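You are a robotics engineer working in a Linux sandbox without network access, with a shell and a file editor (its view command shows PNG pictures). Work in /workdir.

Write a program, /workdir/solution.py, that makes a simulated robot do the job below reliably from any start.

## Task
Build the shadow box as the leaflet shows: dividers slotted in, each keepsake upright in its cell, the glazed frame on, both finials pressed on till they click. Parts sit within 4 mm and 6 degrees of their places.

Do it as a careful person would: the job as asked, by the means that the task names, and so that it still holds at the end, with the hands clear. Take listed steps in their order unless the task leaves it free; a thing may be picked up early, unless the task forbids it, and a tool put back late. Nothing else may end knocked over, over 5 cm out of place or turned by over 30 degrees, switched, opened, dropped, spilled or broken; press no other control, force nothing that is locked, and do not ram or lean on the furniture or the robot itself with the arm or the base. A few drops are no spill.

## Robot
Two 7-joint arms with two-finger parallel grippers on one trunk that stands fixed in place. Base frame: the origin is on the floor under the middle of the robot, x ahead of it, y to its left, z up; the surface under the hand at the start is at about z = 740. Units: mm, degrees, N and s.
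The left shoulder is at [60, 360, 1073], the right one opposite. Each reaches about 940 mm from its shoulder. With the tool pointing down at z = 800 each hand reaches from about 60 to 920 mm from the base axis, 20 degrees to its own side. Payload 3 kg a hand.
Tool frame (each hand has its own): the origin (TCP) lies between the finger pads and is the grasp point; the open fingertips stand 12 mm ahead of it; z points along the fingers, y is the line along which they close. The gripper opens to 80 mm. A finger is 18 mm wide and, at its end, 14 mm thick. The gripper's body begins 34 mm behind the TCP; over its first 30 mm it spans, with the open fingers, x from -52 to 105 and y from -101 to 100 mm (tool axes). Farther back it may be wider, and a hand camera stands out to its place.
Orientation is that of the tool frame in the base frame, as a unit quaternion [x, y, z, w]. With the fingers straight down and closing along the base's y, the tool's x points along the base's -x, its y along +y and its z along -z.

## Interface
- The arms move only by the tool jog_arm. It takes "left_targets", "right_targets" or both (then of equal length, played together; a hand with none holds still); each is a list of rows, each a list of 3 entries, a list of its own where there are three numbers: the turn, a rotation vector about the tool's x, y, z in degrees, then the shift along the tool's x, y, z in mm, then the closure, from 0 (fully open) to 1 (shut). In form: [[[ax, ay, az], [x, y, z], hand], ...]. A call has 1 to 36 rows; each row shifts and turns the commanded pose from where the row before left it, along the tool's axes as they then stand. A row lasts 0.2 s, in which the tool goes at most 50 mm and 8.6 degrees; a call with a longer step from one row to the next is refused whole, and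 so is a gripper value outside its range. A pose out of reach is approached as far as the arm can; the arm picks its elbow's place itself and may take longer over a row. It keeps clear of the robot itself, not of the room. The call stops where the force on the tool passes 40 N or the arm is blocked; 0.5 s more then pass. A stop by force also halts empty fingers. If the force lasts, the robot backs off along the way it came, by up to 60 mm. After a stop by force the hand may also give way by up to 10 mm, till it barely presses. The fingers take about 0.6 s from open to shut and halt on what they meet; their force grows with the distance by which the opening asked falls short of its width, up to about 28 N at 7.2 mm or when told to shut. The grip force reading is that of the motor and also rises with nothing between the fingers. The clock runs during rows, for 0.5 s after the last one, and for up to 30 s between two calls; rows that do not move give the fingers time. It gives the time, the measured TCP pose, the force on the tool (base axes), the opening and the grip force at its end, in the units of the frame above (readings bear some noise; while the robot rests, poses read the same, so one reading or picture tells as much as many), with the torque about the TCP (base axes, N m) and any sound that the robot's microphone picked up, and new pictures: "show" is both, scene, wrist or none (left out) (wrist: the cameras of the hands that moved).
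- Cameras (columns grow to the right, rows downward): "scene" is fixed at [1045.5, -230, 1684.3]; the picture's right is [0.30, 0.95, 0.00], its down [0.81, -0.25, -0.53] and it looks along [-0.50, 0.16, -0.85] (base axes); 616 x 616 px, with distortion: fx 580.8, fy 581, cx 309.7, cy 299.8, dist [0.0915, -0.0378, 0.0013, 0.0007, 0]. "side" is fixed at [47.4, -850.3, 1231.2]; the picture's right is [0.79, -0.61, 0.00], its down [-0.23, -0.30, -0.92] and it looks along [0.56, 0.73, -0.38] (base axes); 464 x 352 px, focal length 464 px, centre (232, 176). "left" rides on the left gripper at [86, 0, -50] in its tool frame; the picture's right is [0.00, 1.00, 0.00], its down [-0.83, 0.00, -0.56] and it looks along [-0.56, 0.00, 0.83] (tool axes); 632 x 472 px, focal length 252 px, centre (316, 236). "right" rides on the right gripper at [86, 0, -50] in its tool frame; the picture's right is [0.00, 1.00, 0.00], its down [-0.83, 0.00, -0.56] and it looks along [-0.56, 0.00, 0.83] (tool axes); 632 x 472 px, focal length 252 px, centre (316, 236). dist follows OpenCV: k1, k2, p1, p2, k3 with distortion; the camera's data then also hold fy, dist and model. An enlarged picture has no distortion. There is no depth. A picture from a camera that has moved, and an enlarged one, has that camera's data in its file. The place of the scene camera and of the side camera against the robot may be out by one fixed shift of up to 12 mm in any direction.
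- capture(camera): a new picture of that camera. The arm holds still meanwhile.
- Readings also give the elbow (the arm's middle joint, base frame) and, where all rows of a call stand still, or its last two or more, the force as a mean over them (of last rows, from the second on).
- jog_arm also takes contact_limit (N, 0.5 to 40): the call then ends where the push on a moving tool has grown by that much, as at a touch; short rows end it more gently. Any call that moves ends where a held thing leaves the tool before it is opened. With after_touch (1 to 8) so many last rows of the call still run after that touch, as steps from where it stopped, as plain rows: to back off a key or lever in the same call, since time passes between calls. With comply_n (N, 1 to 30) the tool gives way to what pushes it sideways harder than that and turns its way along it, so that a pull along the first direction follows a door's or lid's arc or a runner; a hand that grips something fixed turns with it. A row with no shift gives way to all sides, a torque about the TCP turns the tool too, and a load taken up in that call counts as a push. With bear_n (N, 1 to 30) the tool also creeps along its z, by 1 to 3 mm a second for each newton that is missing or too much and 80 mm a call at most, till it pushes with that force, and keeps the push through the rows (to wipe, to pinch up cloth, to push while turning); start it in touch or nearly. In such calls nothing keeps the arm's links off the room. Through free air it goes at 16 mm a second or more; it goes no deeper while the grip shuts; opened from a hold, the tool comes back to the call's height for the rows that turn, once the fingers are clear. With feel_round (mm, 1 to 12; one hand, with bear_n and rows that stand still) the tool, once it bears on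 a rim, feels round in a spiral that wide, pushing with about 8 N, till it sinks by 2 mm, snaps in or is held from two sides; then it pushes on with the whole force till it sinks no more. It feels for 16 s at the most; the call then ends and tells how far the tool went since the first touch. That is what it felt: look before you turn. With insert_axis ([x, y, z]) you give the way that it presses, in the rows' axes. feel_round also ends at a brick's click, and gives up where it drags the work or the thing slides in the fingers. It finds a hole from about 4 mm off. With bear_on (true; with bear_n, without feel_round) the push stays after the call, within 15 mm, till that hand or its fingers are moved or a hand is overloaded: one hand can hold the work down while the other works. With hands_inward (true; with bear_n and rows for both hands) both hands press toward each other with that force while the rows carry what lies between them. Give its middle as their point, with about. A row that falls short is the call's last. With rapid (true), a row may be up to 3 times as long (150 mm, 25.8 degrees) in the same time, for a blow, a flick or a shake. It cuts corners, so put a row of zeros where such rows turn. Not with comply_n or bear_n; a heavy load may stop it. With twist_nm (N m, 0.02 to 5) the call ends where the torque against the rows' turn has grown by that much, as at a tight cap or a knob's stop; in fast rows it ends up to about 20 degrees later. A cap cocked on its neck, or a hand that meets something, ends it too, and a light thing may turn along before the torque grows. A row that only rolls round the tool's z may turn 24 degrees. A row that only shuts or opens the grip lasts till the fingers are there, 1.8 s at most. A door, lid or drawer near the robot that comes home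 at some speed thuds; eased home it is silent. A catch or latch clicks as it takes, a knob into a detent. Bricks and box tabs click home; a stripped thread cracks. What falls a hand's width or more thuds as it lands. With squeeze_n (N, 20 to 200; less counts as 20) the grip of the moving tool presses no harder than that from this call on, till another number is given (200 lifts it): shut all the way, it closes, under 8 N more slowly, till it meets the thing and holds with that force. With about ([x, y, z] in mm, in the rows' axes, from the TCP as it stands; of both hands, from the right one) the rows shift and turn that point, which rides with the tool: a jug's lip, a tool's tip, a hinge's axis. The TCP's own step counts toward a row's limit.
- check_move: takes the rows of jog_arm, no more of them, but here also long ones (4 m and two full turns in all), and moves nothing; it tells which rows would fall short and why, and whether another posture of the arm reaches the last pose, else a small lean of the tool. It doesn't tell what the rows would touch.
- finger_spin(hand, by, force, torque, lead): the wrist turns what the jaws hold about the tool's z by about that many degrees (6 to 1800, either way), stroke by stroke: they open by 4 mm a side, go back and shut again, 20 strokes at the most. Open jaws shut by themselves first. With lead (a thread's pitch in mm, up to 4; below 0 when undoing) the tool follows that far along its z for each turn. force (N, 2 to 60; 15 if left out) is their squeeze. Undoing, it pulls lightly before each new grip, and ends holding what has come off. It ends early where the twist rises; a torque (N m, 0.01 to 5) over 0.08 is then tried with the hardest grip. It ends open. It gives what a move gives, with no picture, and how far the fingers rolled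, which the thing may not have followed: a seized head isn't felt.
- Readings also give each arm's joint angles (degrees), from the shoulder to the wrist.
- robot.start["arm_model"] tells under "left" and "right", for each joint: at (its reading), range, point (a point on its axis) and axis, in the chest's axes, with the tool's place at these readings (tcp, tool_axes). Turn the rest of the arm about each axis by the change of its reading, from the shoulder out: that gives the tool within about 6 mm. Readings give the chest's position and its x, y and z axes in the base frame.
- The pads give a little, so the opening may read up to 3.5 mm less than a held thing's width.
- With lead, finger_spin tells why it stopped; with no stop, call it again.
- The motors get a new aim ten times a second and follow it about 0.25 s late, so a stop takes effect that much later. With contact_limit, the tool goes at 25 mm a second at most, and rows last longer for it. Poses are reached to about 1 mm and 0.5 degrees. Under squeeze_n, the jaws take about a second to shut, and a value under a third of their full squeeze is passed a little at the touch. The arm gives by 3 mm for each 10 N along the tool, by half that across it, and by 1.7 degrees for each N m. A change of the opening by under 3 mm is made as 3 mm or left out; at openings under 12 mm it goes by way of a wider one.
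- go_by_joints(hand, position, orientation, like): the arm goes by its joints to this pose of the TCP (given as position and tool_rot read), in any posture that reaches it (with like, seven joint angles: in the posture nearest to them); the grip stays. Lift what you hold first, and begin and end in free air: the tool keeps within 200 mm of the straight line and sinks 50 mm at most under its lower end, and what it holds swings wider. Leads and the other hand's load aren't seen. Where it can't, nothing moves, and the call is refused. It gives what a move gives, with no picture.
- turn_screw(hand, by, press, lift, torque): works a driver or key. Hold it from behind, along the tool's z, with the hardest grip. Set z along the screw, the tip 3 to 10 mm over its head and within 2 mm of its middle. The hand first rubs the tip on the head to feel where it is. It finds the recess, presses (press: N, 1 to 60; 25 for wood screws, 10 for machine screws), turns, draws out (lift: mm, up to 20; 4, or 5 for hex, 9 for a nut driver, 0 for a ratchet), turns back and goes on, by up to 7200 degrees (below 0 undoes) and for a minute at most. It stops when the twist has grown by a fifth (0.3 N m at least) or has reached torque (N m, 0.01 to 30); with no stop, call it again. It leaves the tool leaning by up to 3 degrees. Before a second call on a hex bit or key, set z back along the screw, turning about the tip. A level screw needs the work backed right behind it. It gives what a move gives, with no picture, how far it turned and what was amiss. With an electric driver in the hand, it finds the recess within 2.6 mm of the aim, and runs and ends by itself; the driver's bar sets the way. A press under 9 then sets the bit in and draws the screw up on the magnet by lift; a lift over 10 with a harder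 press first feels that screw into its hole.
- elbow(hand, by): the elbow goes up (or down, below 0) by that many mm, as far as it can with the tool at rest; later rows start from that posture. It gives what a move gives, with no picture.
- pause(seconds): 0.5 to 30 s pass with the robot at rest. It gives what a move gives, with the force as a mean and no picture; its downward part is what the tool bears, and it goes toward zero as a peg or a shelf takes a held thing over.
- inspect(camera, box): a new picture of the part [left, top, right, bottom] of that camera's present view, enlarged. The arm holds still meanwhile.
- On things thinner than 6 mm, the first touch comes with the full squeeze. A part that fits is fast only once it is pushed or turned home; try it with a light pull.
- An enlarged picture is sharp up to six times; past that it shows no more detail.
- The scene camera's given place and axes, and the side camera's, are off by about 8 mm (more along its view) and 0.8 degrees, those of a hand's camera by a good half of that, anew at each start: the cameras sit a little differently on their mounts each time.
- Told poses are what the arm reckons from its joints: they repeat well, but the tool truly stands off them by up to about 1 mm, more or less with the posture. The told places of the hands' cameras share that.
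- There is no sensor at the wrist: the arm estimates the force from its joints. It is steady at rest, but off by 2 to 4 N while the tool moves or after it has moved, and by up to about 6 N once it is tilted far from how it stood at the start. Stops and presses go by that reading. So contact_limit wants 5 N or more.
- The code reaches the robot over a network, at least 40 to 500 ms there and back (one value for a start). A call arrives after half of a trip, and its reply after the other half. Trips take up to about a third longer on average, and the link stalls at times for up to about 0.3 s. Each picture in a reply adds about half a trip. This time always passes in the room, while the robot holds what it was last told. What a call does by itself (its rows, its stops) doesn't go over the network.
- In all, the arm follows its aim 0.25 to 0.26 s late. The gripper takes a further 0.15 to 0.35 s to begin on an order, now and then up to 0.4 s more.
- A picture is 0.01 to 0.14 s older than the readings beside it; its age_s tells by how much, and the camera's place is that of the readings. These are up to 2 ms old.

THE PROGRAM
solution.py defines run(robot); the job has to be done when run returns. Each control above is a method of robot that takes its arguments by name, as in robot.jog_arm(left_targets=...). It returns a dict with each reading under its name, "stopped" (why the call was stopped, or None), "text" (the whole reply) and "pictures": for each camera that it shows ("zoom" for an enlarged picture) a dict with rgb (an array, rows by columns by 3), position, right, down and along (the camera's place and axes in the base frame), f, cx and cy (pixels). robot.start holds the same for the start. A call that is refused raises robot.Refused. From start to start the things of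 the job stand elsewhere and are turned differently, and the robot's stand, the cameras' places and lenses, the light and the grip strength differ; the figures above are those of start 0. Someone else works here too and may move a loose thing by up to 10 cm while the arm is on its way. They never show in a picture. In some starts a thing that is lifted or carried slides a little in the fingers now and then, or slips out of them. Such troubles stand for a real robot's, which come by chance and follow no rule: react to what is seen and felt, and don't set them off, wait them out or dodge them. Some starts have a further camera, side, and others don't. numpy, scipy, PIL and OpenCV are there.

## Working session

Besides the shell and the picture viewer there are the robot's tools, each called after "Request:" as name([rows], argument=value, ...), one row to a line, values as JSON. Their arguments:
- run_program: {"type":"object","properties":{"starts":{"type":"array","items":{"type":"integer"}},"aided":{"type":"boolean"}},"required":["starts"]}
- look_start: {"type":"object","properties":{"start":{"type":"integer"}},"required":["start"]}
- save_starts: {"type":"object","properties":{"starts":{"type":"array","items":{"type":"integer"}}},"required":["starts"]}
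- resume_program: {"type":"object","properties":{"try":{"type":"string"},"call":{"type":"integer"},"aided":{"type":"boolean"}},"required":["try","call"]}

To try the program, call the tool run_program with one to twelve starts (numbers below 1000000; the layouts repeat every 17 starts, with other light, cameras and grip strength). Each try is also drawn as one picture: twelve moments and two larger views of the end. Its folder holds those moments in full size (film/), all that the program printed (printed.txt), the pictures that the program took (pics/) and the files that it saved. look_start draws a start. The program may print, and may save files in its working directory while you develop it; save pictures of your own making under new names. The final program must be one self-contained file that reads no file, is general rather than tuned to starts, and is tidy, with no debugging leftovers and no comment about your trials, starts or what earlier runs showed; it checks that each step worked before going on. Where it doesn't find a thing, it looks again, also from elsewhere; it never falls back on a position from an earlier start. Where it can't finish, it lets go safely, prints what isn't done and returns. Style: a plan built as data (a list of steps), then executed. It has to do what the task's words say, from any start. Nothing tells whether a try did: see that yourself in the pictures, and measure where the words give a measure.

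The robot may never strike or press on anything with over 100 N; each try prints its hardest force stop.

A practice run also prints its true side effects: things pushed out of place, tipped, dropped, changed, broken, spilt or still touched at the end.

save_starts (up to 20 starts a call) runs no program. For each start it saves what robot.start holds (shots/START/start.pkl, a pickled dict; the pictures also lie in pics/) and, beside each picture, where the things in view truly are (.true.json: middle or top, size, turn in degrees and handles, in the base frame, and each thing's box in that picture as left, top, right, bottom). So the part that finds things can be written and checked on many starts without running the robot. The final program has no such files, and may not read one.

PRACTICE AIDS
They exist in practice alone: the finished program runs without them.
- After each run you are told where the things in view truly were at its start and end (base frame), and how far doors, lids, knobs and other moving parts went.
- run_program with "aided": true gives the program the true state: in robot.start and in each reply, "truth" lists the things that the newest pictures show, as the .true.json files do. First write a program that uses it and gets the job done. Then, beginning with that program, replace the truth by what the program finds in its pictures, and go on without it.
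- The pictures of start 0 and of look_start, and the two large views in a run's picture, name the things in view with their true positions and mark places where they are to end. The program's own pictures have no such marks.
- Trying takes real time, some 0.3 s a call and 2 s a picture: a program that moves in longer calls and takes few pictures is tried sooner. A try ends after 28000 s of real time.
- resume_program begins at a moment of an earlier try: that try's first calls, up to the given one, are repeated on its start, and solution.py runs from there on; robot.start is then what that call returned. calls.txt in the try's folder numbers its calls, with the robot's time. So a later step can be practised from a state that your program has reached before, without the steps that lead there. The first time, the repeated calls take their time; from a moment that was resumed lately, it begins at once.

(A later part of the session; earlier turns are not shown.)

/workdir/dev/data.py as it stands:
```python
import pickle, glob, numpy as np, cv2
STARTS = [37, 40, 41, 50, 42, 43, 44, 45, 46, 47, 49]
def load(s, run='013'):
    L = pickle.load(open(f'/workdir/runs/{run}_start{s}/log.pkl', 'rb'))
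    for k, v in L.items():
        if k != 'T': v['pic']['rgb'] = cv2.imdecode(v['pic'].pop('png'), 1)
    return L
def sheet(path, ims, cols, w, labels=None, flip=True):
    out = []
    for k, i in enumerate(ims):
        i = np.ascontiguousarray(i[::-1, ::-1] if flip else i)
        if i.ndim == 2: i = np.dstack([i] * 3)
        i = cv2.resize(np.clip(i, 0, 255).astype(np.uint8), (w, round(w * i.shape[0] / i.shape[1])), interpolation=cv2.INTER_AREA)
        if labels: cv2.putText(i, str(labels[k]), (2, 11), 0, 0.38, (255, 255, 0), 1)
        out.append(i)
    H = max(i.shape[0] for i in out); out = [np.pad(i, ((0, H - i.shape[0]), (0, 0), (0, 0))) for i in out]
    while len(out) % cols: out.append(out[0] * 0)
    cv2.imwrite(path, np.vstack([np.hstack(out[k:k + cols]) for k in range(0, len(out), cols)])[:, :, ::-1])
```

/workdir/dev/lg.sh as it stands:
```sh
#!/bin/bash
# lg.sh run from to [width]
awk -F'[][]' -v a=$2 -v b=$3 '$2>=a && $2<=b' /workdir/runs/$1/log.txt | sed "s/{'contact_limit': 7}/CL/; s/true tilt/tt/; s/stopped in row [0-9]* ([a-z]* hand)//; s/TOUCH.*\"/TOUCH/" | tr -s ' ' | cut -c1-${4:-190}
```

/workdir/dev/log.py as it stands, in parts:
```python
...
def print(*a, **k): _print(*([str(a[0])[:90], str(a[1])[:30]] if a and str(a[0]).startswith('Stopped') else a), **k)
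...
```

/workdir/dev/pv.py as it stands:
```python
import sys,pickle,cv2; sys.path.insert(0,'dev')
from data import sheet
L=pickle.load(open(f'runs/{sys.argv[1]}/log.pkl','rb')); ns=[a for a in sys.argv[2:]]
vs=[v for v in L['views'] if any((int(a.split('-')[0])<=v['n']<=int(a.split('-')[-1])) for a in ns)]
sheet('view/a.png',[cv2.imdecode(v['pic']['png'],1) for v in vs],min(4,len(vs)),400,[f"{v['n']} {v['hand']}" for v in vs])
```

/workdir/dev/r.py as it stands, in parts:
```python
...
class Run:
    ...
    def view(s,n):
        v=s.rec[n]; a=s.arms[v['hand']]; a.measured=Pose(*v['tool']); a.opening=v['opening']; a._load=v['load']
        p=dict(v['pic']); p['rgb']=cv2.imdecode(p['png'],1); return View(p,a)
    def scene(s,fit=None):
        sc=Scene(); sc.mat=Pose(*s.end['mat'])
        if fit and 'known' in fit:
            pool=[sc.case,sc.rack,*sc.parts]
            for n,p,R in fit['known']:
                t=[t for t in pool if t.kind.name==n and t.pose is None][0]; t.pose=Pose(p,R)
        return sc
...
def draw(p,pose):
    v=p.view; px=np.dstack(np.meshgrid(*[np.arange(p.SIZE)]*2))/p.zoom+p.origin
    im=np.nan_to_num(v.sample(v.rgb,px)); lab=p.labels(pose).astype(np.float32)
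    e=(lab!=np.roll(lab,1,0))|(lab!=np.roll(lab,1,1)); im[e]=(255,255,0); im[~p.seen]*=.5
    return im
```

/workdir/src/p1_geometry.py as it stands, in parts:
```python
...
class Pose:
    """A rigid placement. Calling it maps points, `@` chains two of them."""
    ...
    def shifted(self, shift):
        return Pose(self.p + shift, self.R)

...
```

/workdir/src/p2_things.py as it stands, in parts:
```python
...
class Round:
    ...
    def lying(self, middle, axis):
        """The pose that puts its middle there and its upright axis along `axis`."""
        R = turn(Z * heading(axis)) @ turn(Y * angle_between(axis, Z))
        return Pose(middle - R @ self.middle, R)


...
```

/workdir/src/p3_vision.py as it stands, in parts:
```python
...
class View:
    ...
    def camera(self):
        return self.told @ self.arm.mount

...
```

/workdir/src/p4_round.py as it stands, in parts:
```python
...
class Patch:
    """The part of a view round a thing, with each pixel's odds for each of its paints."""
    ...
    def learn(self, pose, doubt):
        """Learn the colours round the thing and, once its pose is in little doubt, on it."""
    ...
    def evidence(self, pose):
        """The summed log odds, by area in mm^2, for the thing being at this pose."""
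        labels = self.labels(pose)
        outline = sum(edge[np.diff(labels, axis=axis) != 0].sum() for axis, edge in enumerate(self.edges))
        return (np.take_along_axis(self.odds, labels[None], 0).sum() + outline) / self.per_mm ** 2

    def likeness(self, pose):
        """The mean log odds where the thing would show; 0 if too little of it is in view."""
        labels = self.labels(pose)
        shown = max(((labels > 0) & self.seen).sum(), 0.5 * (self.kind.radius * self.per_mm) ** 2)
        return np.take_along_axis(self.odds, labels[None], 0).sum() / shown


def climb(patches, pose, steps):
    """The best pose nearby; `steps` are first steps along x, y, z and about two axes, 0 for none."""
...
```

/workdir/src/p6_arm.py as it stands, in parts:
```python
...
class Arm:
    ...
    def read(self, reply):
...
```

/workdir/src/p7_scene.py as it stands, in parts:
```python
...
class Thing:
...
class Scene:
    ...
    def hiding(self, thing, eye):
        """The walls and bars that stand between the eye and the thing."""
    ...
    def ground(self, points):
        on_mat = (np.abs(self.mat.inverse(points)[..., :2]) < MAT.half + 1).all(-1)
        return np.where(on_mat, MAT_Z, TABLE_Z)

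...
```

```bash
cd /workdir; cat > solution.py <<'E'
import numpy as np
def run(robot):
    f = open('log.txt', 'w'); rng = np.random.default_rng(1)
    names = ('case', 'reel', 'watch', 'bottle', 'toad', 'rose', 'thimble', 'cog', 'knob', 'nest', 'frame')
    def state():
        T = robot.capture(camera='scene')['truth']
        return np.array([([t['centre'] for t in T if k in t['name']] or [[np.nan]*3])[0] for k in names])
    last = state(); R = lambda v, n: [[[0,0,0],[float(x)/n for x in v],1]]*n
    for i in range(48):
        depth = (20, 23, 21.5, 24)[i % 4]; off = rng.uniform(-1, 1, 2) * 1.2
        robot.jog_arm(right_targets=R([*off, 0], 1) + R([0,0,0], 2))
        r = robot.jog_arm(right_targets=R([0,0,depth], 8), contact_limit=7)
        s = state(); d = s - last; rel = np.linalg.norm((d - d[0])[1:-1, :2], axis=1)
        up = r['right_position'][2]
        robot.jog_arm(right_targets=R([0,0,-(820.8 - up if r['stopped'] else depth)], 6) + R([*-off, 0], 1) + R([0,0,0], 1))
        last = state(); d2 = last - s; rel2 = np.linalg.norm((d2 - d2[0])[1:-1, :2], axis=1)
        print(depth, off.round(1), r['right_position'], bool(r['stopped']), 'case', d[0][:2], 'rel', np.nanmax(rel).round(1), 'up: case', d2[0][:2], 'rel', np.nanmax(rel2).round(1), file=f, flush=True)
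E
```

```text
(no output)
```

Request:
resume_program(try="025_start150", call=664, aided=true)

```text
start 150: the program ran to its end; ended at 1580 s after 241 calls; force stops 0; side effects: shadow lid is still touched; picture: runs/030_start150/film.png
truly, at the start (base frame, mm): shadow box case middle [499.0, 0.0, 774.0], turned -90.0 degrees; long teal divider middle [494.0, 270.0, 766.0], turned -90.0 degrees; short yellow divider middle [562.0, 270.0, 766.0], turned -90.0 degrees; long teal divider middle [528.0, 270.0, 766.0], turned -90.0 degrees; short yellow divider middle [596.0, 270.0, 766.0], turned -90.0 degrees; red cotton reel middle [275.0, 45.0, 757.0], turned -97.0 degrees; white watch face middle [297.0, 174.0, 753.0], turned -135.0 degrees; tiny green ink bottle middle [345.0, 394.0, 760.0], turned -46.0 degrees; orange toadstool middle [573.0, 144.0, 761.0], turned -66.0 degrees; pink cast rose middle [289.0, -57.0, 757.0], turned -141.0 degrees; blue thimble middle [365.0, 66.0, 759.0], turned 123.0 degrees; gold cog middle [350.0, 256.0, 754.0], turned -130.0 degrees; purple china knob middle [423.0, 236.0, 759.0], turned -9.0 degrees; small brown nest middle [361.0, 177.0, 760.0], turned 180.0 degrees; glazed gold frame middle [510.0, -275.0, 754.0], turned -90.0 degrees; black finial middle [373.0, -228.0, 756.0], turned 16.0 degrees
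truly, at the end (base frame, mm): shadow box case middle [497.0, 3.0, 774.0], turned -90.0 degrees; long teal divider middle [458.0, 3.0, 767.0], turned -90.0 degrees; short yellow divider middle [488.0, -31.0, 767.0], turned 0.0 degrees; long teal divider middle [517.0, 3.0, 767.0], turned -90.0 degrees; short yellow divider middle [487.0, 36.0, 767.0], turned 0.0 degrees; red cotton reel middle [546.0, 69.0, 766.0], turned -99.0 degrees; white watch face middle [546.0, 4.0, 759.0], turned -135.0 degrees; tiny green ink bottle middle [546.0, -63.0, 766.0], turned -46.0 degrees; orange toadstool middle [487.0, 70.0, 767.0], turned -66.0 degrees; pink cast rose middle [488.0, 3.0, 763.0], turned -104.0 degrees; blue thimble middle [488.0, -61.0, 765.0], turned 159.0 degrees; gold cog middle [429.0, 69.0, 760.0], turned -130.0 degrees; purple china knob middle [429.0, 4.0, 765.0], turned -46.0 degrees; small brown nest middle [429.0, -62.0, 766.0], turned 180.0 degrees; glazed gold frame middle [488.0, 3.0, 810.0], turned -90.0 degrees; black finial middle [373.0, -228.0, 756.0], turned 16.0 degrees
```

```bash
cd /workdir; cat runs/030_start150/log.txt
```

```text
20 [0.  1.1] [396.1, 3.3, 800.6] False case [0. 0.] rel 0.0 up: case [0. 0.] rel 1.0
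23 [-0.9  1.1] [395.4, 4.2, 798.4] False case [0. 0.] rel 0.0 up: case [-1.  0.] rel 1.0
21.5 [-0.5 -0.2] [396.8, 4.0, 799.1] False case [0. 0.] rel 0.0 up: case [0. 0.] rel 0.0
24 [ 0.8 -0.2] [396.6, 2.9, 798.4] True case [0. 0.] rel 0.0 up: case [0. 0.] rel 0.0
20 [ 0.1 -1.1] [397.4, 3.6, 800.8] False case [0. 0.] rel 1.0 up: case [0. 0.] rel 0.0
23 [0.6 0.1] [396.0, 3.0, 798.2] True case [0. 0.] rel 0.0 up: case [0. 0.] rel 0.0
21.5 [-0.4  0.7] [395.3, 3.9, 799.4] False case [0. 0.] rel 1.0 up: case [0. 0.] rel 0.0
24 [-0.5 -0.1] [396.7, 4.1, 798.2] False case [0. 0.] rel 0.0 up: case [0. 0.] rel 0.0
20 [-0.9 -0.2] [396.4, 4.3, 801.1] False case [0. 0.] rel 0.0 up: case [0. 0.] rel 0.0
23 [-0.7 -0.6] [396.6, 4.3, 798.5] False case [0. 0.] rel 0.0 up: case [0. 0.] rel 0.0
21.5 [ 0.6 -0.5] [396.5, 2.5, 799.1] False case [0. 0.] rel 0.0 up: case [0. 0.] rel 0.0
24 [-0.   1.2] [395.4, 3.5, 798.0] False case [0. 0.] rel 0.0 up: case [0. 0.] rel 1.0
20 [1.1 0.5] [395.4, 2.5, 800.0] False case [0. 0.] rel 0.0 up: case [0. 0.] rel 0.0
23 [ 0.1 -0.5] [397.0, 3.2, 798.2] True case [0. 0.] rel 1.0 up: case [0. 0.] rel 0.0
21.5 [-0.8  1.1] [395.1, 3.9, 799.0] False case [0. 0.] rel 0.0 up: case [0. 0.] rel 0.0
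24 [ 0.  -0.9] [397.1, 4.3, 798.1] False case [0. 0.] rel 0.0 up: case [0. 0.] rel 0.0
20 [0.3 0.7] [395.6, 3.1, 801.2] False case [0. 0.] rel 0.0 up: case [0. 0.] rel 0.0
23 [0.3 1. ] [395.2, 3.1, 797.8] False case [0. 0.] rel 0.0 up: case [0. 0.] rel 0.0
21.5 [-1.1  0.1] [396.0, 4.5, 798.9] False case [0. 0.] rel 0.0 up: case [0. 0.] rel 0.0
24 [-0.1 -1.1] [397.2, 3.3, 798.0] True case [0. 0.] rel 0.0 up: case [0. 0.] rel 0.0
20 [0.3 0.8] [395.5, 2.9, 800.2] False case [0. 0.] rel 0.0 up: case [0. 0.] rel 0.0
23 [ 0.2 -0.6] [397.6, 4.0, 798.0] True case [0. 0.] rel 1.0 up: case [0. 0.] rel 0.0
21.5 [0.8 0. ] [396.2, 2.6, 799.3] False case [0. 0.] rel 0.0 up: case [0. 0.] rel 0.0
24 [0.  0.6] [395.5, 3.6, 797.9] False case [0. 0.] rel 0.0 up: case [0. 0.] rel 0.0
20 [-0.8  0.8] [394.9, 4.3, 800.8] False case [0. 0.] rel 1.0 up: case [0. 0.] rel 0.0
23 [0.4 0.7] [395.8, 2.7, 798.0] False case [0. 0.] rel 0.0 up: case [0. 0.] rel 0.0
21.5 [-0.7  0.7] [396.0, 4.2, 798.3] False case [0. 0.] rel 0.0 up: case [0. 0.] rel 0.0
24 [-0.7 -1. ] [397.3, 4.2, 798.0] True case [0. 0.] rel 0.0 up: case [0. 0.] rel 0.0
20 [0.9 0.9] [395.3, 2.7, 800.4] False case [0. 0.] rel 0.0 up: case [0. 0.] rel 0.0
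23 [ 0.9 -0.1] [396.8, 2.8, 797.9] False case [0. 0.] rel 0.0 up: case [0. 0.] rel 0.0
21.5 [-0.5 -1.2] [397.2, 4.2, 798.4] False case [0. 0.] rel 0.0 up: case [0. 0.] rel 1.0
24 [0.3 0.5] [396.0, 3.2, 798.0] True case [0. 0.] rel 0.0 up: case [0. 0.] rel 0.0
20 [ 0.8 -0.5] [396.4, 2.8, 800.3] False case [0. 0.] rel 0.0 up: case [0. 0.] rel 0.0
23 [-0.7  0.3] [396.2, 4.1, 797.8] False case [0. 0.] rel 0.0 up: case [0. 0.] rel 0.0
21.5 [0.7 1.1] [395.4, 2.8, 798.7] False case [0. 0.] rel 0.0 up: case [0. 0.] rel 1.0
24 [-0.8 -0. ] [396.4, 4.1, 797.7] True case [0. 0.] rel 0.0 up: case [0. 0.] rel 0.0
20 [ 0.9 -0.2] [396.5, 2.4, 800.2] False case [0. 0.] rel 0.0 up: case [0. 0.] rel 0.0
23 [ 0.2 -1.1] [397.2, 3.1, 797.8] False case [0. 0.] rel 0.0 up: case [0. 0.] rel 1.0
21.5 [0.4 1. ] [395.3, 2.5, 797.8] False case [0. 0.] rel 0.0 up: case [0. 0.] rel 1.0
24 [0.8 0.9] [395.3, 2.9, 797.7] False case [0. 0.] rel 0.0 up: case [0. 0.] rel 0.0
20 [ 0.4 -0.6] [396.7, 3.2, 799.7] False case [0. 0.] rel 0.0 up: case [0. 0.] rel 0.0
23 [ 0.6 -0.7] [397.0, 3.0, 797.6] True case [0. 0.] rel 0.0 up: case [0. 0.] rel 0.0
21.5 [ 0.8 -1. ] [397.3, 2.8, 799.8] False case [0. 0.] rel 0.0 up: case [0. 0.] rel 0.0
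24 [ 0.8 -0.8] [396.7, 2.5, 797.7] True case [0. 0.] rel 0.0 up: case [0. 0.] rel 0.0
20 [-0.3 -0.4] [396.7, 3.4, 800.6] False case [0. 0.] rel 0.0 up: case [0. 0.] rel 0.0
23 [ 0.5 -0.8] [396.8, 2.8, 797.5] False case [0. 0.] rel 1.0 up: case [0. 0.] rel 0.0
21.5 [-0.2 -1.2] [397.3, 3.9, 798.1] False case [0. 0.] rel 0.0 up: case [0. 0.] rel 0.0
24 [-0.6 -0.2] [396.7, 4.2, 797.5] False case [0. 0.] rel 0.0 up: case [0. 0.] rel 0.0
```

```bash
cd /workdir; dev/lg.sh 025_start144 862 935 210 | grep -v -E 'edges|align|elbow'; grep -n finial truth_all.txt | head -3; ls runs/025_start144/film
```

```text
[862] assign finial True [ 419.4 -228.4 740. ] yaw 0.0 tilt 0.0
[871] round finial [867, 869, 871] shift [ 2.6 1.3 -0.2] tilt 13 like [2.5 2.4 2.2] ERR [-221. -71.1 -54.7] tt 0 yaw 61.0
[871] examined finial [ 422. -227.2 740.2] yaw 0.0 tilt 0.0 ERR [-221. -71.2 -54.3] tt 0 yaw 61.0
[871] misplacement [352.9 54.3]
[877] transfer right cost 1.6 open 29 drop 0 grip [ 0. 0. 15.5] pick [ 422. -227.2 755.7] [0. 0. 0. 0.] put [641.6 49. 810. ] [ 0. -0. 0. 1.2]
[884] jog right CL [421.7, -227.3, 755.3] F [-1.8, -0.6, 0.6] w 29.1 []
[886] picked w 13.9 short [-0.2 0. -0.4]
[892] jog right CL [641.0, 48.9, 815.9] F [-1.4, -1.3, 0.2] w 13.9 [": TOUCH]
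[893] jog right {'contact_limit': 12} [640.7, 47.5, 815.4] F [-1.2, -0.4, 1.0] w 13.9 []
[894] jog right {'contact_limit': 12} [641.4, 48.9, 815.8] F [-2.5, -4.1, 9.8] w 13.9 []
[895] jog right CL [641.0, 49.2, 815.9] F [-1.6, -1.0, 2.5] w 13.9 [": TOUCH]
[896] jog right {'contact_limit': 12} [643.2, 48.5, 815.5] F [-6.1, -4.8, 7.0] w 13.9 []
[897] jog right {'contact_limit': 12} [641.7, 48.2, 815.2] F [-4.8, -3.1, 7.7] w 13.9 []
[898] jog right CL [641.5, 48.2, 815.3] F [-2.9, -1.5, 1.5] w 13.9 [": TOUCH]
[898] SETBACK the finial would not go down
[906] jog right CL [421.0, -227.5, 755.1] F [-1.3, 0.4, 1.1] w 13.9 []
[914] examined glazed frame [643.8 -53.4 782. ] yaw -88.8 tilt 0.0 ERR [ 0.8 -0.4 -0.2] tt 0 yaw 91.0
[921] round finial [917, 919, 921] shift [ 1.9 -2.6 -1. ] tilt 49 like [2.4 2.3 2.2] ERR [-219.9 -75.1 -55.5] tt 0 yaw 61.0
[921] examined finial [ 422.1 -229.8 739.8] yaw 0.0 tilt 0.0 ERR [-220.9 -74.8 -54.7] tt 0 yaw 61.0
[921] misplacement [355.4 54.7]
[927] transfer right cost 2.3 open 29 drop 0 grip [ 0. 0. 15.5] pick [ 422.1 -229.8 755.3] [0. 0. 0. 0.] put [641.7 49.6 810. ] [ 0. -0. 0. 1.2]
[931] jog right CL [421.3, -229.6, 755.1] F [-1.3, 0.2, 0.3] w 29.1 []
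[933] picked w 13.7 short [-0.9 0. -0.2]
2:    black finial             [565.0, -189.0, 756.0] [15.0, 15.0, 17.0] 158.0 0 [748.0, 765.0] {}
19:    black finial             [453.0, 17.0, 756.0] [15.0, 15.0, 17.0] -131.0 0 [748.0, 765.0] {}
36:    black finial             [437.0, -275.0, 756.0] [15.0, 15.0, 17.0] 143.0 0 [748.0, 765.0] {}
00_0s.png
01_52s.png
02_135s.png
03_230s.png
04_367s.png
05_572s.png
06_878s.png
07_1083s.png
08_1334s.png
09_1642s.png
10_2129s.png
11_2434s.png
```

```bash
cd /workdir; python dev/pv.py 025_start144 867 869 871 917 919 921 888 889 890 883; dev/lg.sh 025_start144 700 862 170 | grep -v -E 'edges|align|elbow' | tail -42
```

```text
[704] examined case [641.7 -52.3 748. ] yaw -89.1 tilt 0.0 ERR [ 0.2 -0.2 0.5] tt 0 yaw -89.0
[711] round cog [707, 709, 711] shift [ 0. -0.8 0.1] tilt 3 like [2.3 2.1 2.3] ERR [ 1.6 -0.9 -0.4] tt 0 yaw 154.0
[711] examined cog [583.7 12.2 753.3] yaw 0.0 tilt 0.0 ERR [ 1.7 -0.8 -0.7] tt 0 yaw 154.0
[711] misplacement [1.2 0.7]
[711] STEP 13 glazed frame at (0, 0) in the case
[717] examined glazed frame [ 638.7 -349.5 748. ] yaw 176.0 tilt 0.0 ERR [ 0.7 -0.5 -0.2] tt 0 yaw -4.0
[717] misplacement [497.4 34. ]
[724] transfer right cost 4.2 open 30.6 drop 0 grip [ 0. 91. 16.8] pick [ 632.3 -440.3 764.8] [-0. -0. 0. -4.] put [732.7 -50.9 798.8] [ 0. -0. 0. 90.9]
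[732] jog right CL [631.7, -440.6, 764.8] F [-1.1, -0.9, 1.7] w 30.2 []
[734] picked w 15.6 short [0.5 0. 0.3]
[742] jog right CL [733.1, -51.0, 799.0] F [-4.2, 0.4, 0.6] w 15.6 []
[749] examined glazed frame [643. -53. 782.] yaw -89.0 tilt 0.0 ERR [ 1. -0. -0.2] tt 0 yaw 91.0
[749] misplacement [2.3 0. ]
[749] STEP 14 finial at (103, 0) in the case
[756] round finial [752, 754, 756] shift [-1.1 -0.3 -0.5] tilt 6 like [2.3 2.2 2.4] ERR [ 1.2 -0.6 -0. ] tt 0 yaw 60.0
[756] examined finial [ 426.3 -336.4 739.5] yaw 0.0 tilt 0.0 ERR [ 1.3 -0.4 0. ] tt 0 yaw 60.0
[756] misplacement [283.3 55. ]
[762] transfer right cost 2.0 open 29 drop 0 grip [ 0. 0. 15.5] pick [ 426.3 -336.4 755. ] [0. 0. 0. 0.] put [ 644.8 -156. 810. ] [0. 0. 0. 1.]
[770] jog right CL [426.1, -337.4, 754.0] F [-2.7, 0.6, -1.1] w 29.1 []
[772] picked w 13.7 short [-0.3 0. -1.1]
[780] jog right CL [644.3, -156.5, 815.0] F [-1.6, -0.4, 1.4] w 13.7 [": TOUCH]
[781] jog right {'contact_limit': 12} [643.9, -156.7, 814.5] F [-0.9, 0.8, 1.3] w 13.7 []
[782] jog right {'contact_limit': 12} [644.5, -156.0, 811.3] F [-3.5, 3.5, 1.2] w 13.7 []
[783] jog right CL [644.7, -155.8, 809.6] F [-2.6, 2.8, 1.8] w 13.7 [": TOUCH]
[790] examined glazed frame [643.8 -54. 782. ] yaw -88.8 tilt 0.0 ERR [ 0.8 -1. -0.2] tt 0 yaw 91.0
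[797] round finial [793, 795, 797] shift [-1.3 -0. -0.2] tilt 5 like [2.6 2.1 1.8] ERR [ 0.8 0.2 -0.5] tt 0 yaw 61.0
[797] examined finial [ 644. -155.8 794.8] yaw 0.0 tilt 0.0 ERR [ 1. 0.2 -0.7] tt 0 yaw 61.0
[797] misplacement [2.3 0.3]
[803] jog right {'contact_limit': 5} [646.7, -157.0, 825.0] F [-2.2, 0.8, 2.1] w 0.0 [": TOUCH]
[804] jog right {'bear_n': 20} [647.5, -156.5, 823.6] F [-4.7, -1.1, 20.2] w 0.0 ['heard: snap']
[805] STEP 15 finial at (-103, 0) in the case
[814] round finial [810, 812, 814] shift [ -7.2 -8.9 -14.6] tilt 66 like [0.5 0.8 0.3] ERR [ 3.2 444.7 -61.1] tt 0 yaw 61.0
[819] assign finial True [709.4 71.6 748. ] yaw 0.0 tilt 0.0
[826] round finial [822, 824, 826] shift [ 74.7 37.3 -40. ] tilt 115 like [0. 0. 0.] ERR [141. 265. -86.5] tt 0 yaw 61.0
[826] assign finial True [747.4 57.6 748. ] yaw 0.0 tilt 0.0
[833] round finial [829, 831, 833] shift [ -3.2 -12. -0.3] tilt 92 like [ 0. -0.1 -0.1] ERR [101.2 201.6 -46.8] tt 0 yaw 61.0
[862] assign finial True [ 419.4 -228.4 740. ] yaw 0.0 tilt 0.0
```

View /workdir/view/a.png

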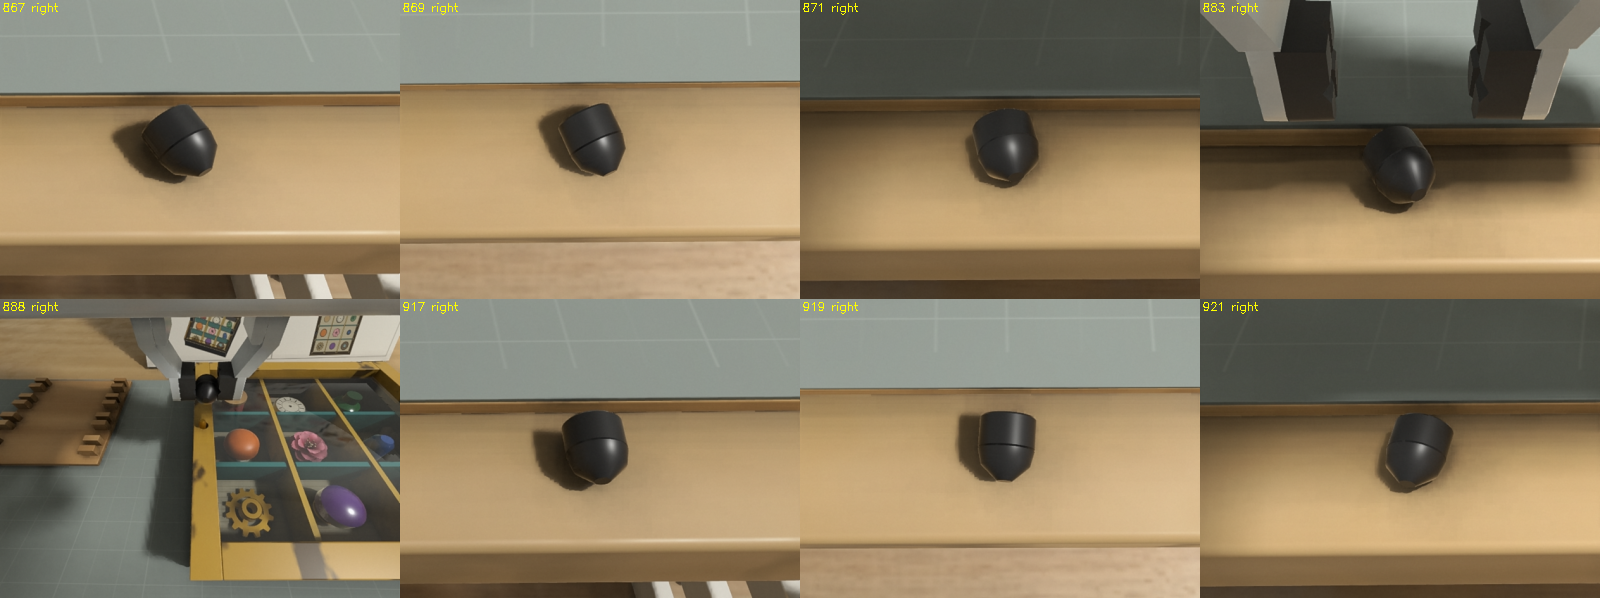

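```bash
cd /workdir; cat > dev/t_fin.py <<'E'
exec(open('dev/r.py').read())
from multiprocessing import Pool
def job(name):
    out=[]
    try: R=Run(name)
    except Exception as e: return out
    for f in R.fits:
        if f['kind']!='finial': continue
        end=Pose(*f['end']); sc=R.scene(f); th=Thing(FINIAL,end)
        try: views=[R.view(n) for n in f['views']]
        except Exception: continue
        start=Pose(*f['start'])
        ps=[Patch(v,FINIAL,start,12,sc.hiding(th,v.camera.p)) for v in views]
        for p in ps: p.learn(end,1.0)
        if np.median([p.likeness(end) for p in ps])<1.5: continue
        m=end(FINIAL.middle); ev=lambda q: sum(p.evidence(q) for p in ps)
        up=climb(ps,FINIAL.lying(m,Z),(1,1,1,0,0))
        ly=max((climb(ps,FINIAL.lying(m,a),(1,1,1,0,0)) for a in CIRCLE[::2]),key=ev)
        out.append((name,f['views'][0],m,end.tilt,ev(up),ev(ly),ev(end),up(FINIAL.middle)[2],ly(FINIAL.middle)[2],np.hstack([draw(ps[1],up),draw(ps[1],ly)])))
    return out
if __name__=='__main__':
    names=[n.split('/')[1] for n in sorted(glob.glob('runs/025*/log.pkl')+glob.glob('runs/020*/log.pkl'))]
    res=sum(Pool(8).map(job,names),[])
    pickle.dump(res,open('/tmp/fin.pkl','wb'))
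    for r in res: print(r[0][-3:],r[1],r[2],f'tilt {r[3]:.0f} up {r[4]:.0f} ly {r[5]:.0f} ratio {r[5]/r[4]:.3f} z {r[7]:.1f} {r[8]:.1f}')
E
nproc; time python dev/t_fin.py | awk '{printf "%s\n",$0}' | sort -k12 -n | awk 'NR%4==0 || $0 ~ /^144/ || $0 ~ /ratio (1|0.9[5-9])/' | cut -c1-100 | head -70
```

```text
2
129 1054 [539.5 103.2 803.3] tilt 4 up 1630 ly 1237 ratio 0.759 z 803.2 799.6
129 924 [535.4 104.9 803.2] tilt 3 up 1640 ly 1240 ratio 0.756 z 803.1 799.8
131 703 [354.1  -0.5 755.4] tilt 5 up 1982 ly 1803 ratio 0.909 z 755.2 752.4
132 1340 [ 604.5 -107.7  768. ] tilt 1 up 558 ly 560 ratio 1.004 z 768.4 764.3
137 704 [452.8  16.7 754.8] tilt 48 up 2032 ly 1934 ratio 0.952 z 756.2 751.9
139 661 [452.2 -73.8 756.5] tilt 8 up 2000 ly 1813 ratio 0.906 z 756.6 751.5
140 793 [488.4  53.  804.5] tilt 2 up 1687 ly 1353 ratio 0.802 z 804.5 799.8
141 1079 [234.  269.5 732.1] tilt 46 up 620 ly 757 ratio 1.219 z 733.2 732.1
141 1260 [236.  272.3 732.9] tilt 46 up 547 ly 676 ratio 1.237 z 734.5 734.0
141 1397 [233.4 271.4 730.8] tilt 44 up 624 ly 758 ratio 1.215 z 731.9 731.6
141 1479 [277.4  31.3 747.6] tilt 12 up 2012 ly 1806 ratio 0.898 z 747.6 745.7
141 2054 [278.3  30.6 747.7] tilt 8 up 1735 ly 1602 ratio 0.924 z 748.3 744.7
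141 2513 [233.9 273.3 731.1] tilt 52 up 650 ly 769 ratio 1.183 z 731.0 730.8
141 2719 [277.7  30.8 748.3] tilt 10 up 1728 ly 1598 ratio 0.925 z 748.3 745.1
141 2772 [ 236.3 -337.8  737. ] tilt 58 up 785 ly 912 ratio 1.163 z 738.9 737.6
141 833 [278.   30.8 747.9] tilt 9 up 1763 ly 1597 ratio 0.906 z 747.3 745.4
141 902 [235.9 268.  734.5] tilt 57 up 617 ly 785 ratio 1.271 z 735.4 735.5
144 1259 [ 422.8 -225.5  748. ] tilt 18 up 1849 ly 2053 ratio 1.110 z 749.5 746.2
144 752 [ 426.2 -336.6  748. ] tilt 6 up 1853 ly 1644 ratio 0.887 z 747.9 743.9
149 1300 [ 479.2 -185.   748. ] tilt 6 up 1985 ly 1837 ratio 0.925 z 747.9 745.4
149 729 [688.4 -98.6 804.1] tilt 2 up 1810 ly 1532 ratio 0.846 z 804.0 798.5
141 1770 [ 236.4 -338.3  735.4] tilt 39 up 747 ly 885 ratio 1.185 z 736.9 736.0
141 2322 [ 239.4 -339.   742.7] tilt 59 up 766 ly 904 ratio 1.180 z 744.4 742.4
141 1267 [ 237.3 -339.2  744.9] tilt 5 up 864 ly 910 ratio 1.053 z 745.5 744.3
141 1923 [ 238.4 -340.   744.3] tilt 35 up 823 ly 916 ratio 1.112 z 746.3 745.6
141 1086 [ 237.3 -333.6  744.3] tilt 11 up 842 ly 926 ratio 1.100 z 744.7 744.1
141 1404 [ 238.8 -337.1  741.8] tilt 55 up 795 ly 930 ratio 1.169 z 743.7 742.4
141 1587 [ 236.  -338.2  741.7] tilt 12 up 859 ly 939 ratio 1.093 z 742.0 741.1
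128 755 [ 614.2 -130.1  755.6] tilt 42 up 1381 ly 1331 ratio 0.964 z 756.9 753.0
144 793 [ 643.8 -155.8  803.5] tilt 5 up 1778 ly 1438 ratio 0.809 z 803.4 798.9
141 767 [ 491.8 -150.   804.1] tilt 2 up 1842 ly 1484 ratio 0.806 z 804.1 798.5
128 787 [ 643.2 -103.2  804.5] tilt 3 up 1805 ly 1507 ratio 0.835 z 804.4 800.5
149 1832 [ 478.5 -185.3  748.6] tilt 2 up 1840 ly 1551 ratio 0.843 z 748.6 743.4
149 2249 [ 478.7 -185.3  748.6] tilt 1 up 1850 ly 1561 ratio 0.844 z 748.6 742.9
149 1105 [ 478.6 -185.3  748.3] tilt 4 up 1869 ly 1571 ratio 0.841 z 748.3 742.7
149 1288 [ 478.7 -185.2  748.1] tilt 5 up 1816 ly 1577 ratio 0.868 z 747.8 742.6
141 1200 [277.9  31.1 748. ] tilt 8 up 1802 ly 1607 ratio 0.892 z 747.7 745.4
129 802 [ 349.5 -325.9  755.9] tilt 30 up 1808 ly 1805 ratio 0.999 z 756.1 752.5
150 675 [ 372.4 -227.   755.9] tilt 5 up 2043 ly 1818 ratio 0.890 z 756.0 751.5
131 755 [ 366.7 -344.2  756.6] tilt 4 up 1960 ly 1827 ratio 0.932 z 756.5 752.3
136 743 [ 478.3 -343.7  757.3] tilt 2 up 2046 ly 1838 ratio 0.898 z 757.3 751.6
147 860 [ 342.3 -367.   754.8] tilt 29 up 1876 ly 1857 ratio 0.990 z 756.2 749.8
147 805 [ 342.4 -367.3  754.1] tilt 38 up 1917 ly 1879 ratio 0.980 z 756.7 749.6
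147 720 [ 372.3 -145.9  754.7] tilt 45 up 1974 ly 1922 ratio 0.974 z 755.7 752.3
144 867 [ 422.  -227.1  748.3] tilt 13 up 1850 ly 1952 ratio 1.055 z 748.6 746.7
138 711 [ 487.9 -288.5  754.3] tilt 37 up 2055 ly 1967 ratio 0.957 z 755.4 751.6
138 759 [ 436.7 -274.5  754.7] tilt 35 up 2049 ly 1968 ratio 0.960 z 755.6 751.5
144 917 [ 423.1 -230.1  747.5] tilt 49 up 1785 ly 1988 ratio 1.114 z 748.9 746.7
144 1213 [ 423.4 -222.5  747.4] tilt 20 up 1802 ly 1997 ratio 1.108 z 748.0 746.1
144 1311 [ 423.1 -229.2  748.6] tilt 16 up 1812 ly 2017 ratio 1.113 z 749.5 746.5
144 1361 [ 424.1 -232.2  747.2] tilt 26 up 1802 ly 2020 ratio 1.121 z 748.3 746.6
144 1066 [ 422.6 -227.8  747.3] tilt 32 up 1818 ly 2030 ratio 1.116 z 748.7 746.1
144 1015 [ 422.6 -228.7  747.5] tilt 30 up 1819 ly 2070 ratio 1.138 z 748.6 746.3
144 963 [ 422.4 -229.5  748.2] tilt 18 up 1857 ly 2075 ratio 1.118 z 749.5 746.2
144 1116 [ 422.3 -226.6  747.6] tilt 32 up 1840 ly 2079 ratio 1.130 z 748.8 746.8
144 1409 [ 422.6 -233.7  747.6] tilt 49 up 1840 ly 2081 ratio 1.131 z 750.4 746.6
147 817 [ 342.5 -366.5  752.8] tilt 50 up 1998 ly 2100 ratio 1.051 z 754.9 751.8
144 1164 [ 422.  -226.1  748.7] tilt 18 up 1856 ly 2105 ratio 1.134 z 749.3 746.3
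real	1m5.986s
user	2m0.376s
sys	0m7.305s
```

```bash
cd /workdir; python - <<'E'
import pickle,sys; sys.path.insert(0,'dev')
from data import sheet
res=pickle.load(open('/tmp/fin.pkl','rb'))
want=[('129',802),('147',860),('147',817),('147',720),('138',711),('128',755),('144',867),('144',917),('131',703),('150',675),('149',1832),('137',704)]
rs=[r for r in res if (r[0][-3:],r[1]) in want]
sheet('view/a.png',[r[9][25:115].clip(0,255).astype('uint8') for r in rs],3,520,[f'{r[0][-3:]} {r[1]} {r[5]/r[4]:.2f}' for r in rs])
E
dev/lg.sh 025_start147 800 870 170 | grep -v -E 'edges|align|elbow' | head -30
```

```text
[800] jog right {'contact_limit': 5} [538.8, -149.3, 824.7] F [-1.0, -0.1, 0.5] w 0.0 [": TOUCH]
[801] jog right {'bear_n': 20} [539.3, -148.9, 823.2] F [-6.5, -1.9, 20.0] w 0.0 ['heard: snap']
[802] STEP 15 finial at (-103, 0) in the case
[809] round finial [805, 807, 809] shift [ 0.1 -1.2 -2.4] tilt 38 like [2.4 2.6 2.6] ERR [-197.6 -217.3 -48.9] tt 0 yaw 102.0
[814] assign finial True [ 344.3 -364.1 748. ] yaw 0.0 tilt 0.0
[821] round finial [817, 819, 821] shift [-1.8 -2.5 -3.7] tilt 50 like [2.5 2.7 2.5] ERR [-197.5 -216.5 -50.2] tt 0 yaw 102.0
[821] assign finial True [ 500.3 -168.1 748. ] yaw 0.0 tilt 0.0
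[828] round finial [824, 826, 828] shift [-15.1 84.2 -16.6] tilt 115 like [0. 0. 0.] ERR [-54.8 66.2 -63.1] tt 0 yaw 102.0
[854] assign finial True [ 342.3 -366.1 748. ] yaw 0.0 tilt 0.0
[864] round finial [860, 862, 864] shift [-0. -1. -1.7] tilt 29 like [2.5 2.7 2.7] ERR [-197.7 -217. -48.2] tt 0 yaw 102.0
[864] examined finial [ 343.6 -363.1 747.3] yaw -108.0 tilt 29.4 ERR [-197.7 -217. -48.2] tt 0 yaw 102.0
[864] misplacement [467.8 48.2]
[870] transfer right cost 22.3 open 29 drop 0 grip [ 5.8 0. 16.7] pick [ 342.6 -366.1 764.8] [-10.1 3.3 0. 72. ] put [546.2 56.7 811.2] [ 0.3 40. -0. -0.5]
```

View /workdir/view/a.png

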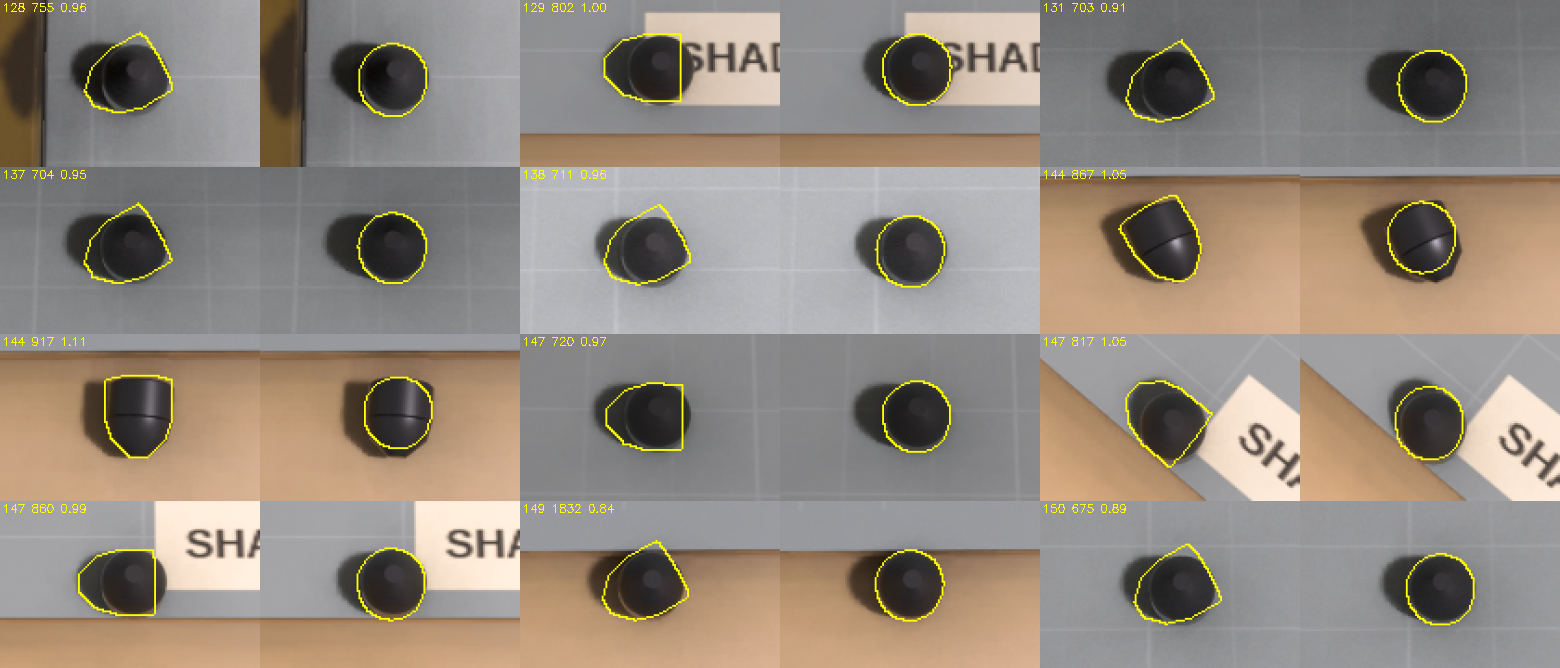

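```bash
cd /workdir; python - <<'E'
s=open('dev/t_fin.py').read()
s=s.replace("""        up=climb(ps,FINIAL.lying(m,Z),(1,1,1,0,0))
        ly=max((climb(ps,FINIAL.lying(m,a),(1,1,1,0,0)) for a in CIRCLE[::2]),key=ev)
""","""        if m[2]>770 or m[0]<245: continue
        g=float(sc.ground(m))
        def rest(a):
            q=FINIAL.lying(m,a); return q.shifted(Z*(g-q(FINIAL.points)[:,2].min()))
        up=climb(ps,rest(Z),(1,1,0,0,0))
        ly=max((climb(ps,rest(a),(1,1,0,0,0)) for a in CIRCLE[::2]),key=ev)
        r1=ev(ly)/ev(up)
        for p in ps: p.learn(up,0.75)
        up=climb(ps,up,(1,1,0,0,0)); e_up=ev(up)
        for p in ps: p.learn(ly,0.75)
        ly=climb(ps,ly,(1,1,0,0,0)); e_ly=ev(ly)
        out.append((name,f['views'][0],r1,e_ly/e_up)); continue
""")
s=s[:s.index("    for r in res: print")]+"    for r in sorted(res,key=lambda r:r[2]): print(f'{r[0][-3:]}/{r[1]} {r[2]:.2f} {r[3]:.2f}',end=' | ')\n"
open('dev/t_fin.py','w').write(s)
E
python dev/t_fin.py
```

```text
149/689 0.74 0.83 | 149/667 0.76 0.88 | 149/797 0.77 0.91 | 149/1344 0.78 0.93 | 149/1105 0.78 0.94 | 149/924 0.78 0.94 | 149/741 0.78 0.94 | 149/1462 0.78 0.93 | 149/2015 0.78 0.95 | 149/1288 0.79 0.93 | 149/2249 0.79 0.94 | 141/779 0.79 0.94 | 149/978 0.79 0.93 | 149/2567 0.79 0.93 | 149/1832 0.79 0.87 | 149/2079 0.79 0.95 | 149/2417 0.80 0.93 | 149/1647 0.80 0.95 | 144/752 0.80 0.91 | 149/1160 0.80 0.93 | 141/965 0.81 0.95 | 141/729 0.82 0.87 | 141/1147 0.82 0.95 | 132/2111 0.82 0.91 | 141/2054 0.82 0.93 | 150/675 0.82 0.87 | 149/753 0.83 0.96 | 137/752 0.83 0.92 | 150/723 0.83 0.92 | 141/2259 0.83 0.94 | 141/2450 0.83 0.97 | 149/936 0.84 0.96 | 149/1117 0.84 0.96 | 141/1200 0.84 0.95 | 141/1703 0.84 0.96 | 149/1790 0.84 0.96 | 139/661 0.84 0.90 | 149/1605 0.84 0.97 | 141/1336 0.84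 0.95 | 149/1300 0.84 0.97 | 149/1970 0.84 0.97 | 139/720 0.85 0.92 | 141/1862 0.85 0.96 | 129/688 0.85 0.90 | 140/709 0.85 0.92 | 141/1521 0.85 0.94 | 129/846 0.85 0.88 | 141/1293 0.85 0.96 | 141/833 0.85 0.97 | 131/703 0.86 0.93 | 141/2637 0.86 0.97 | 136/743 0.86 0.90 | 147/805 0.86 0.89 | 141/2719 0.86 0.96 | 141/1018 0.86 0.98 | 147/860 0.86 0.91 | 136/850 0.86 0.92 | 147/755 0.86 0.91 | 128/893 0.87 0.90 | 141/1159 0.87 0.97 | 149/1418 0.87 0.98 | 131/755 0.87 0.96 | 140/759 0.87 0.92 | 141/977 0.87 0.99 | 141/1479 0.88 0.99 | 141/791 0.88 1.00 | 141/1661 0.88 1.00 | 129/832 0.90 0.90 | 137/704 0.92 0.90 | 128/755 0.92 0.93 | 138/711 0.92 0.92 | 138/759 0.92 0.92 | 147/720 0.94 0.92 | 129/802 0.95 0.98 | 147/817 0.97 0.97 | 144/867 1.03 1.04 | 144/1213 1.05 1.07 | 144/1361 1.06 1.07 | 144/1066 1.06 1.05 | 144/1259 1.07 1.09 | 144/1311 1.07 1.09 | 144/963 1.07 1.06 | 144/917 1.10 1.03 | 144/1116 1.10 1.07 | 144/1015 1.10 1.07 | 144/1164 1.10 1.10 | 144/1409 1.13 1.07 | 132/1340 1.48 1.07 | 
```

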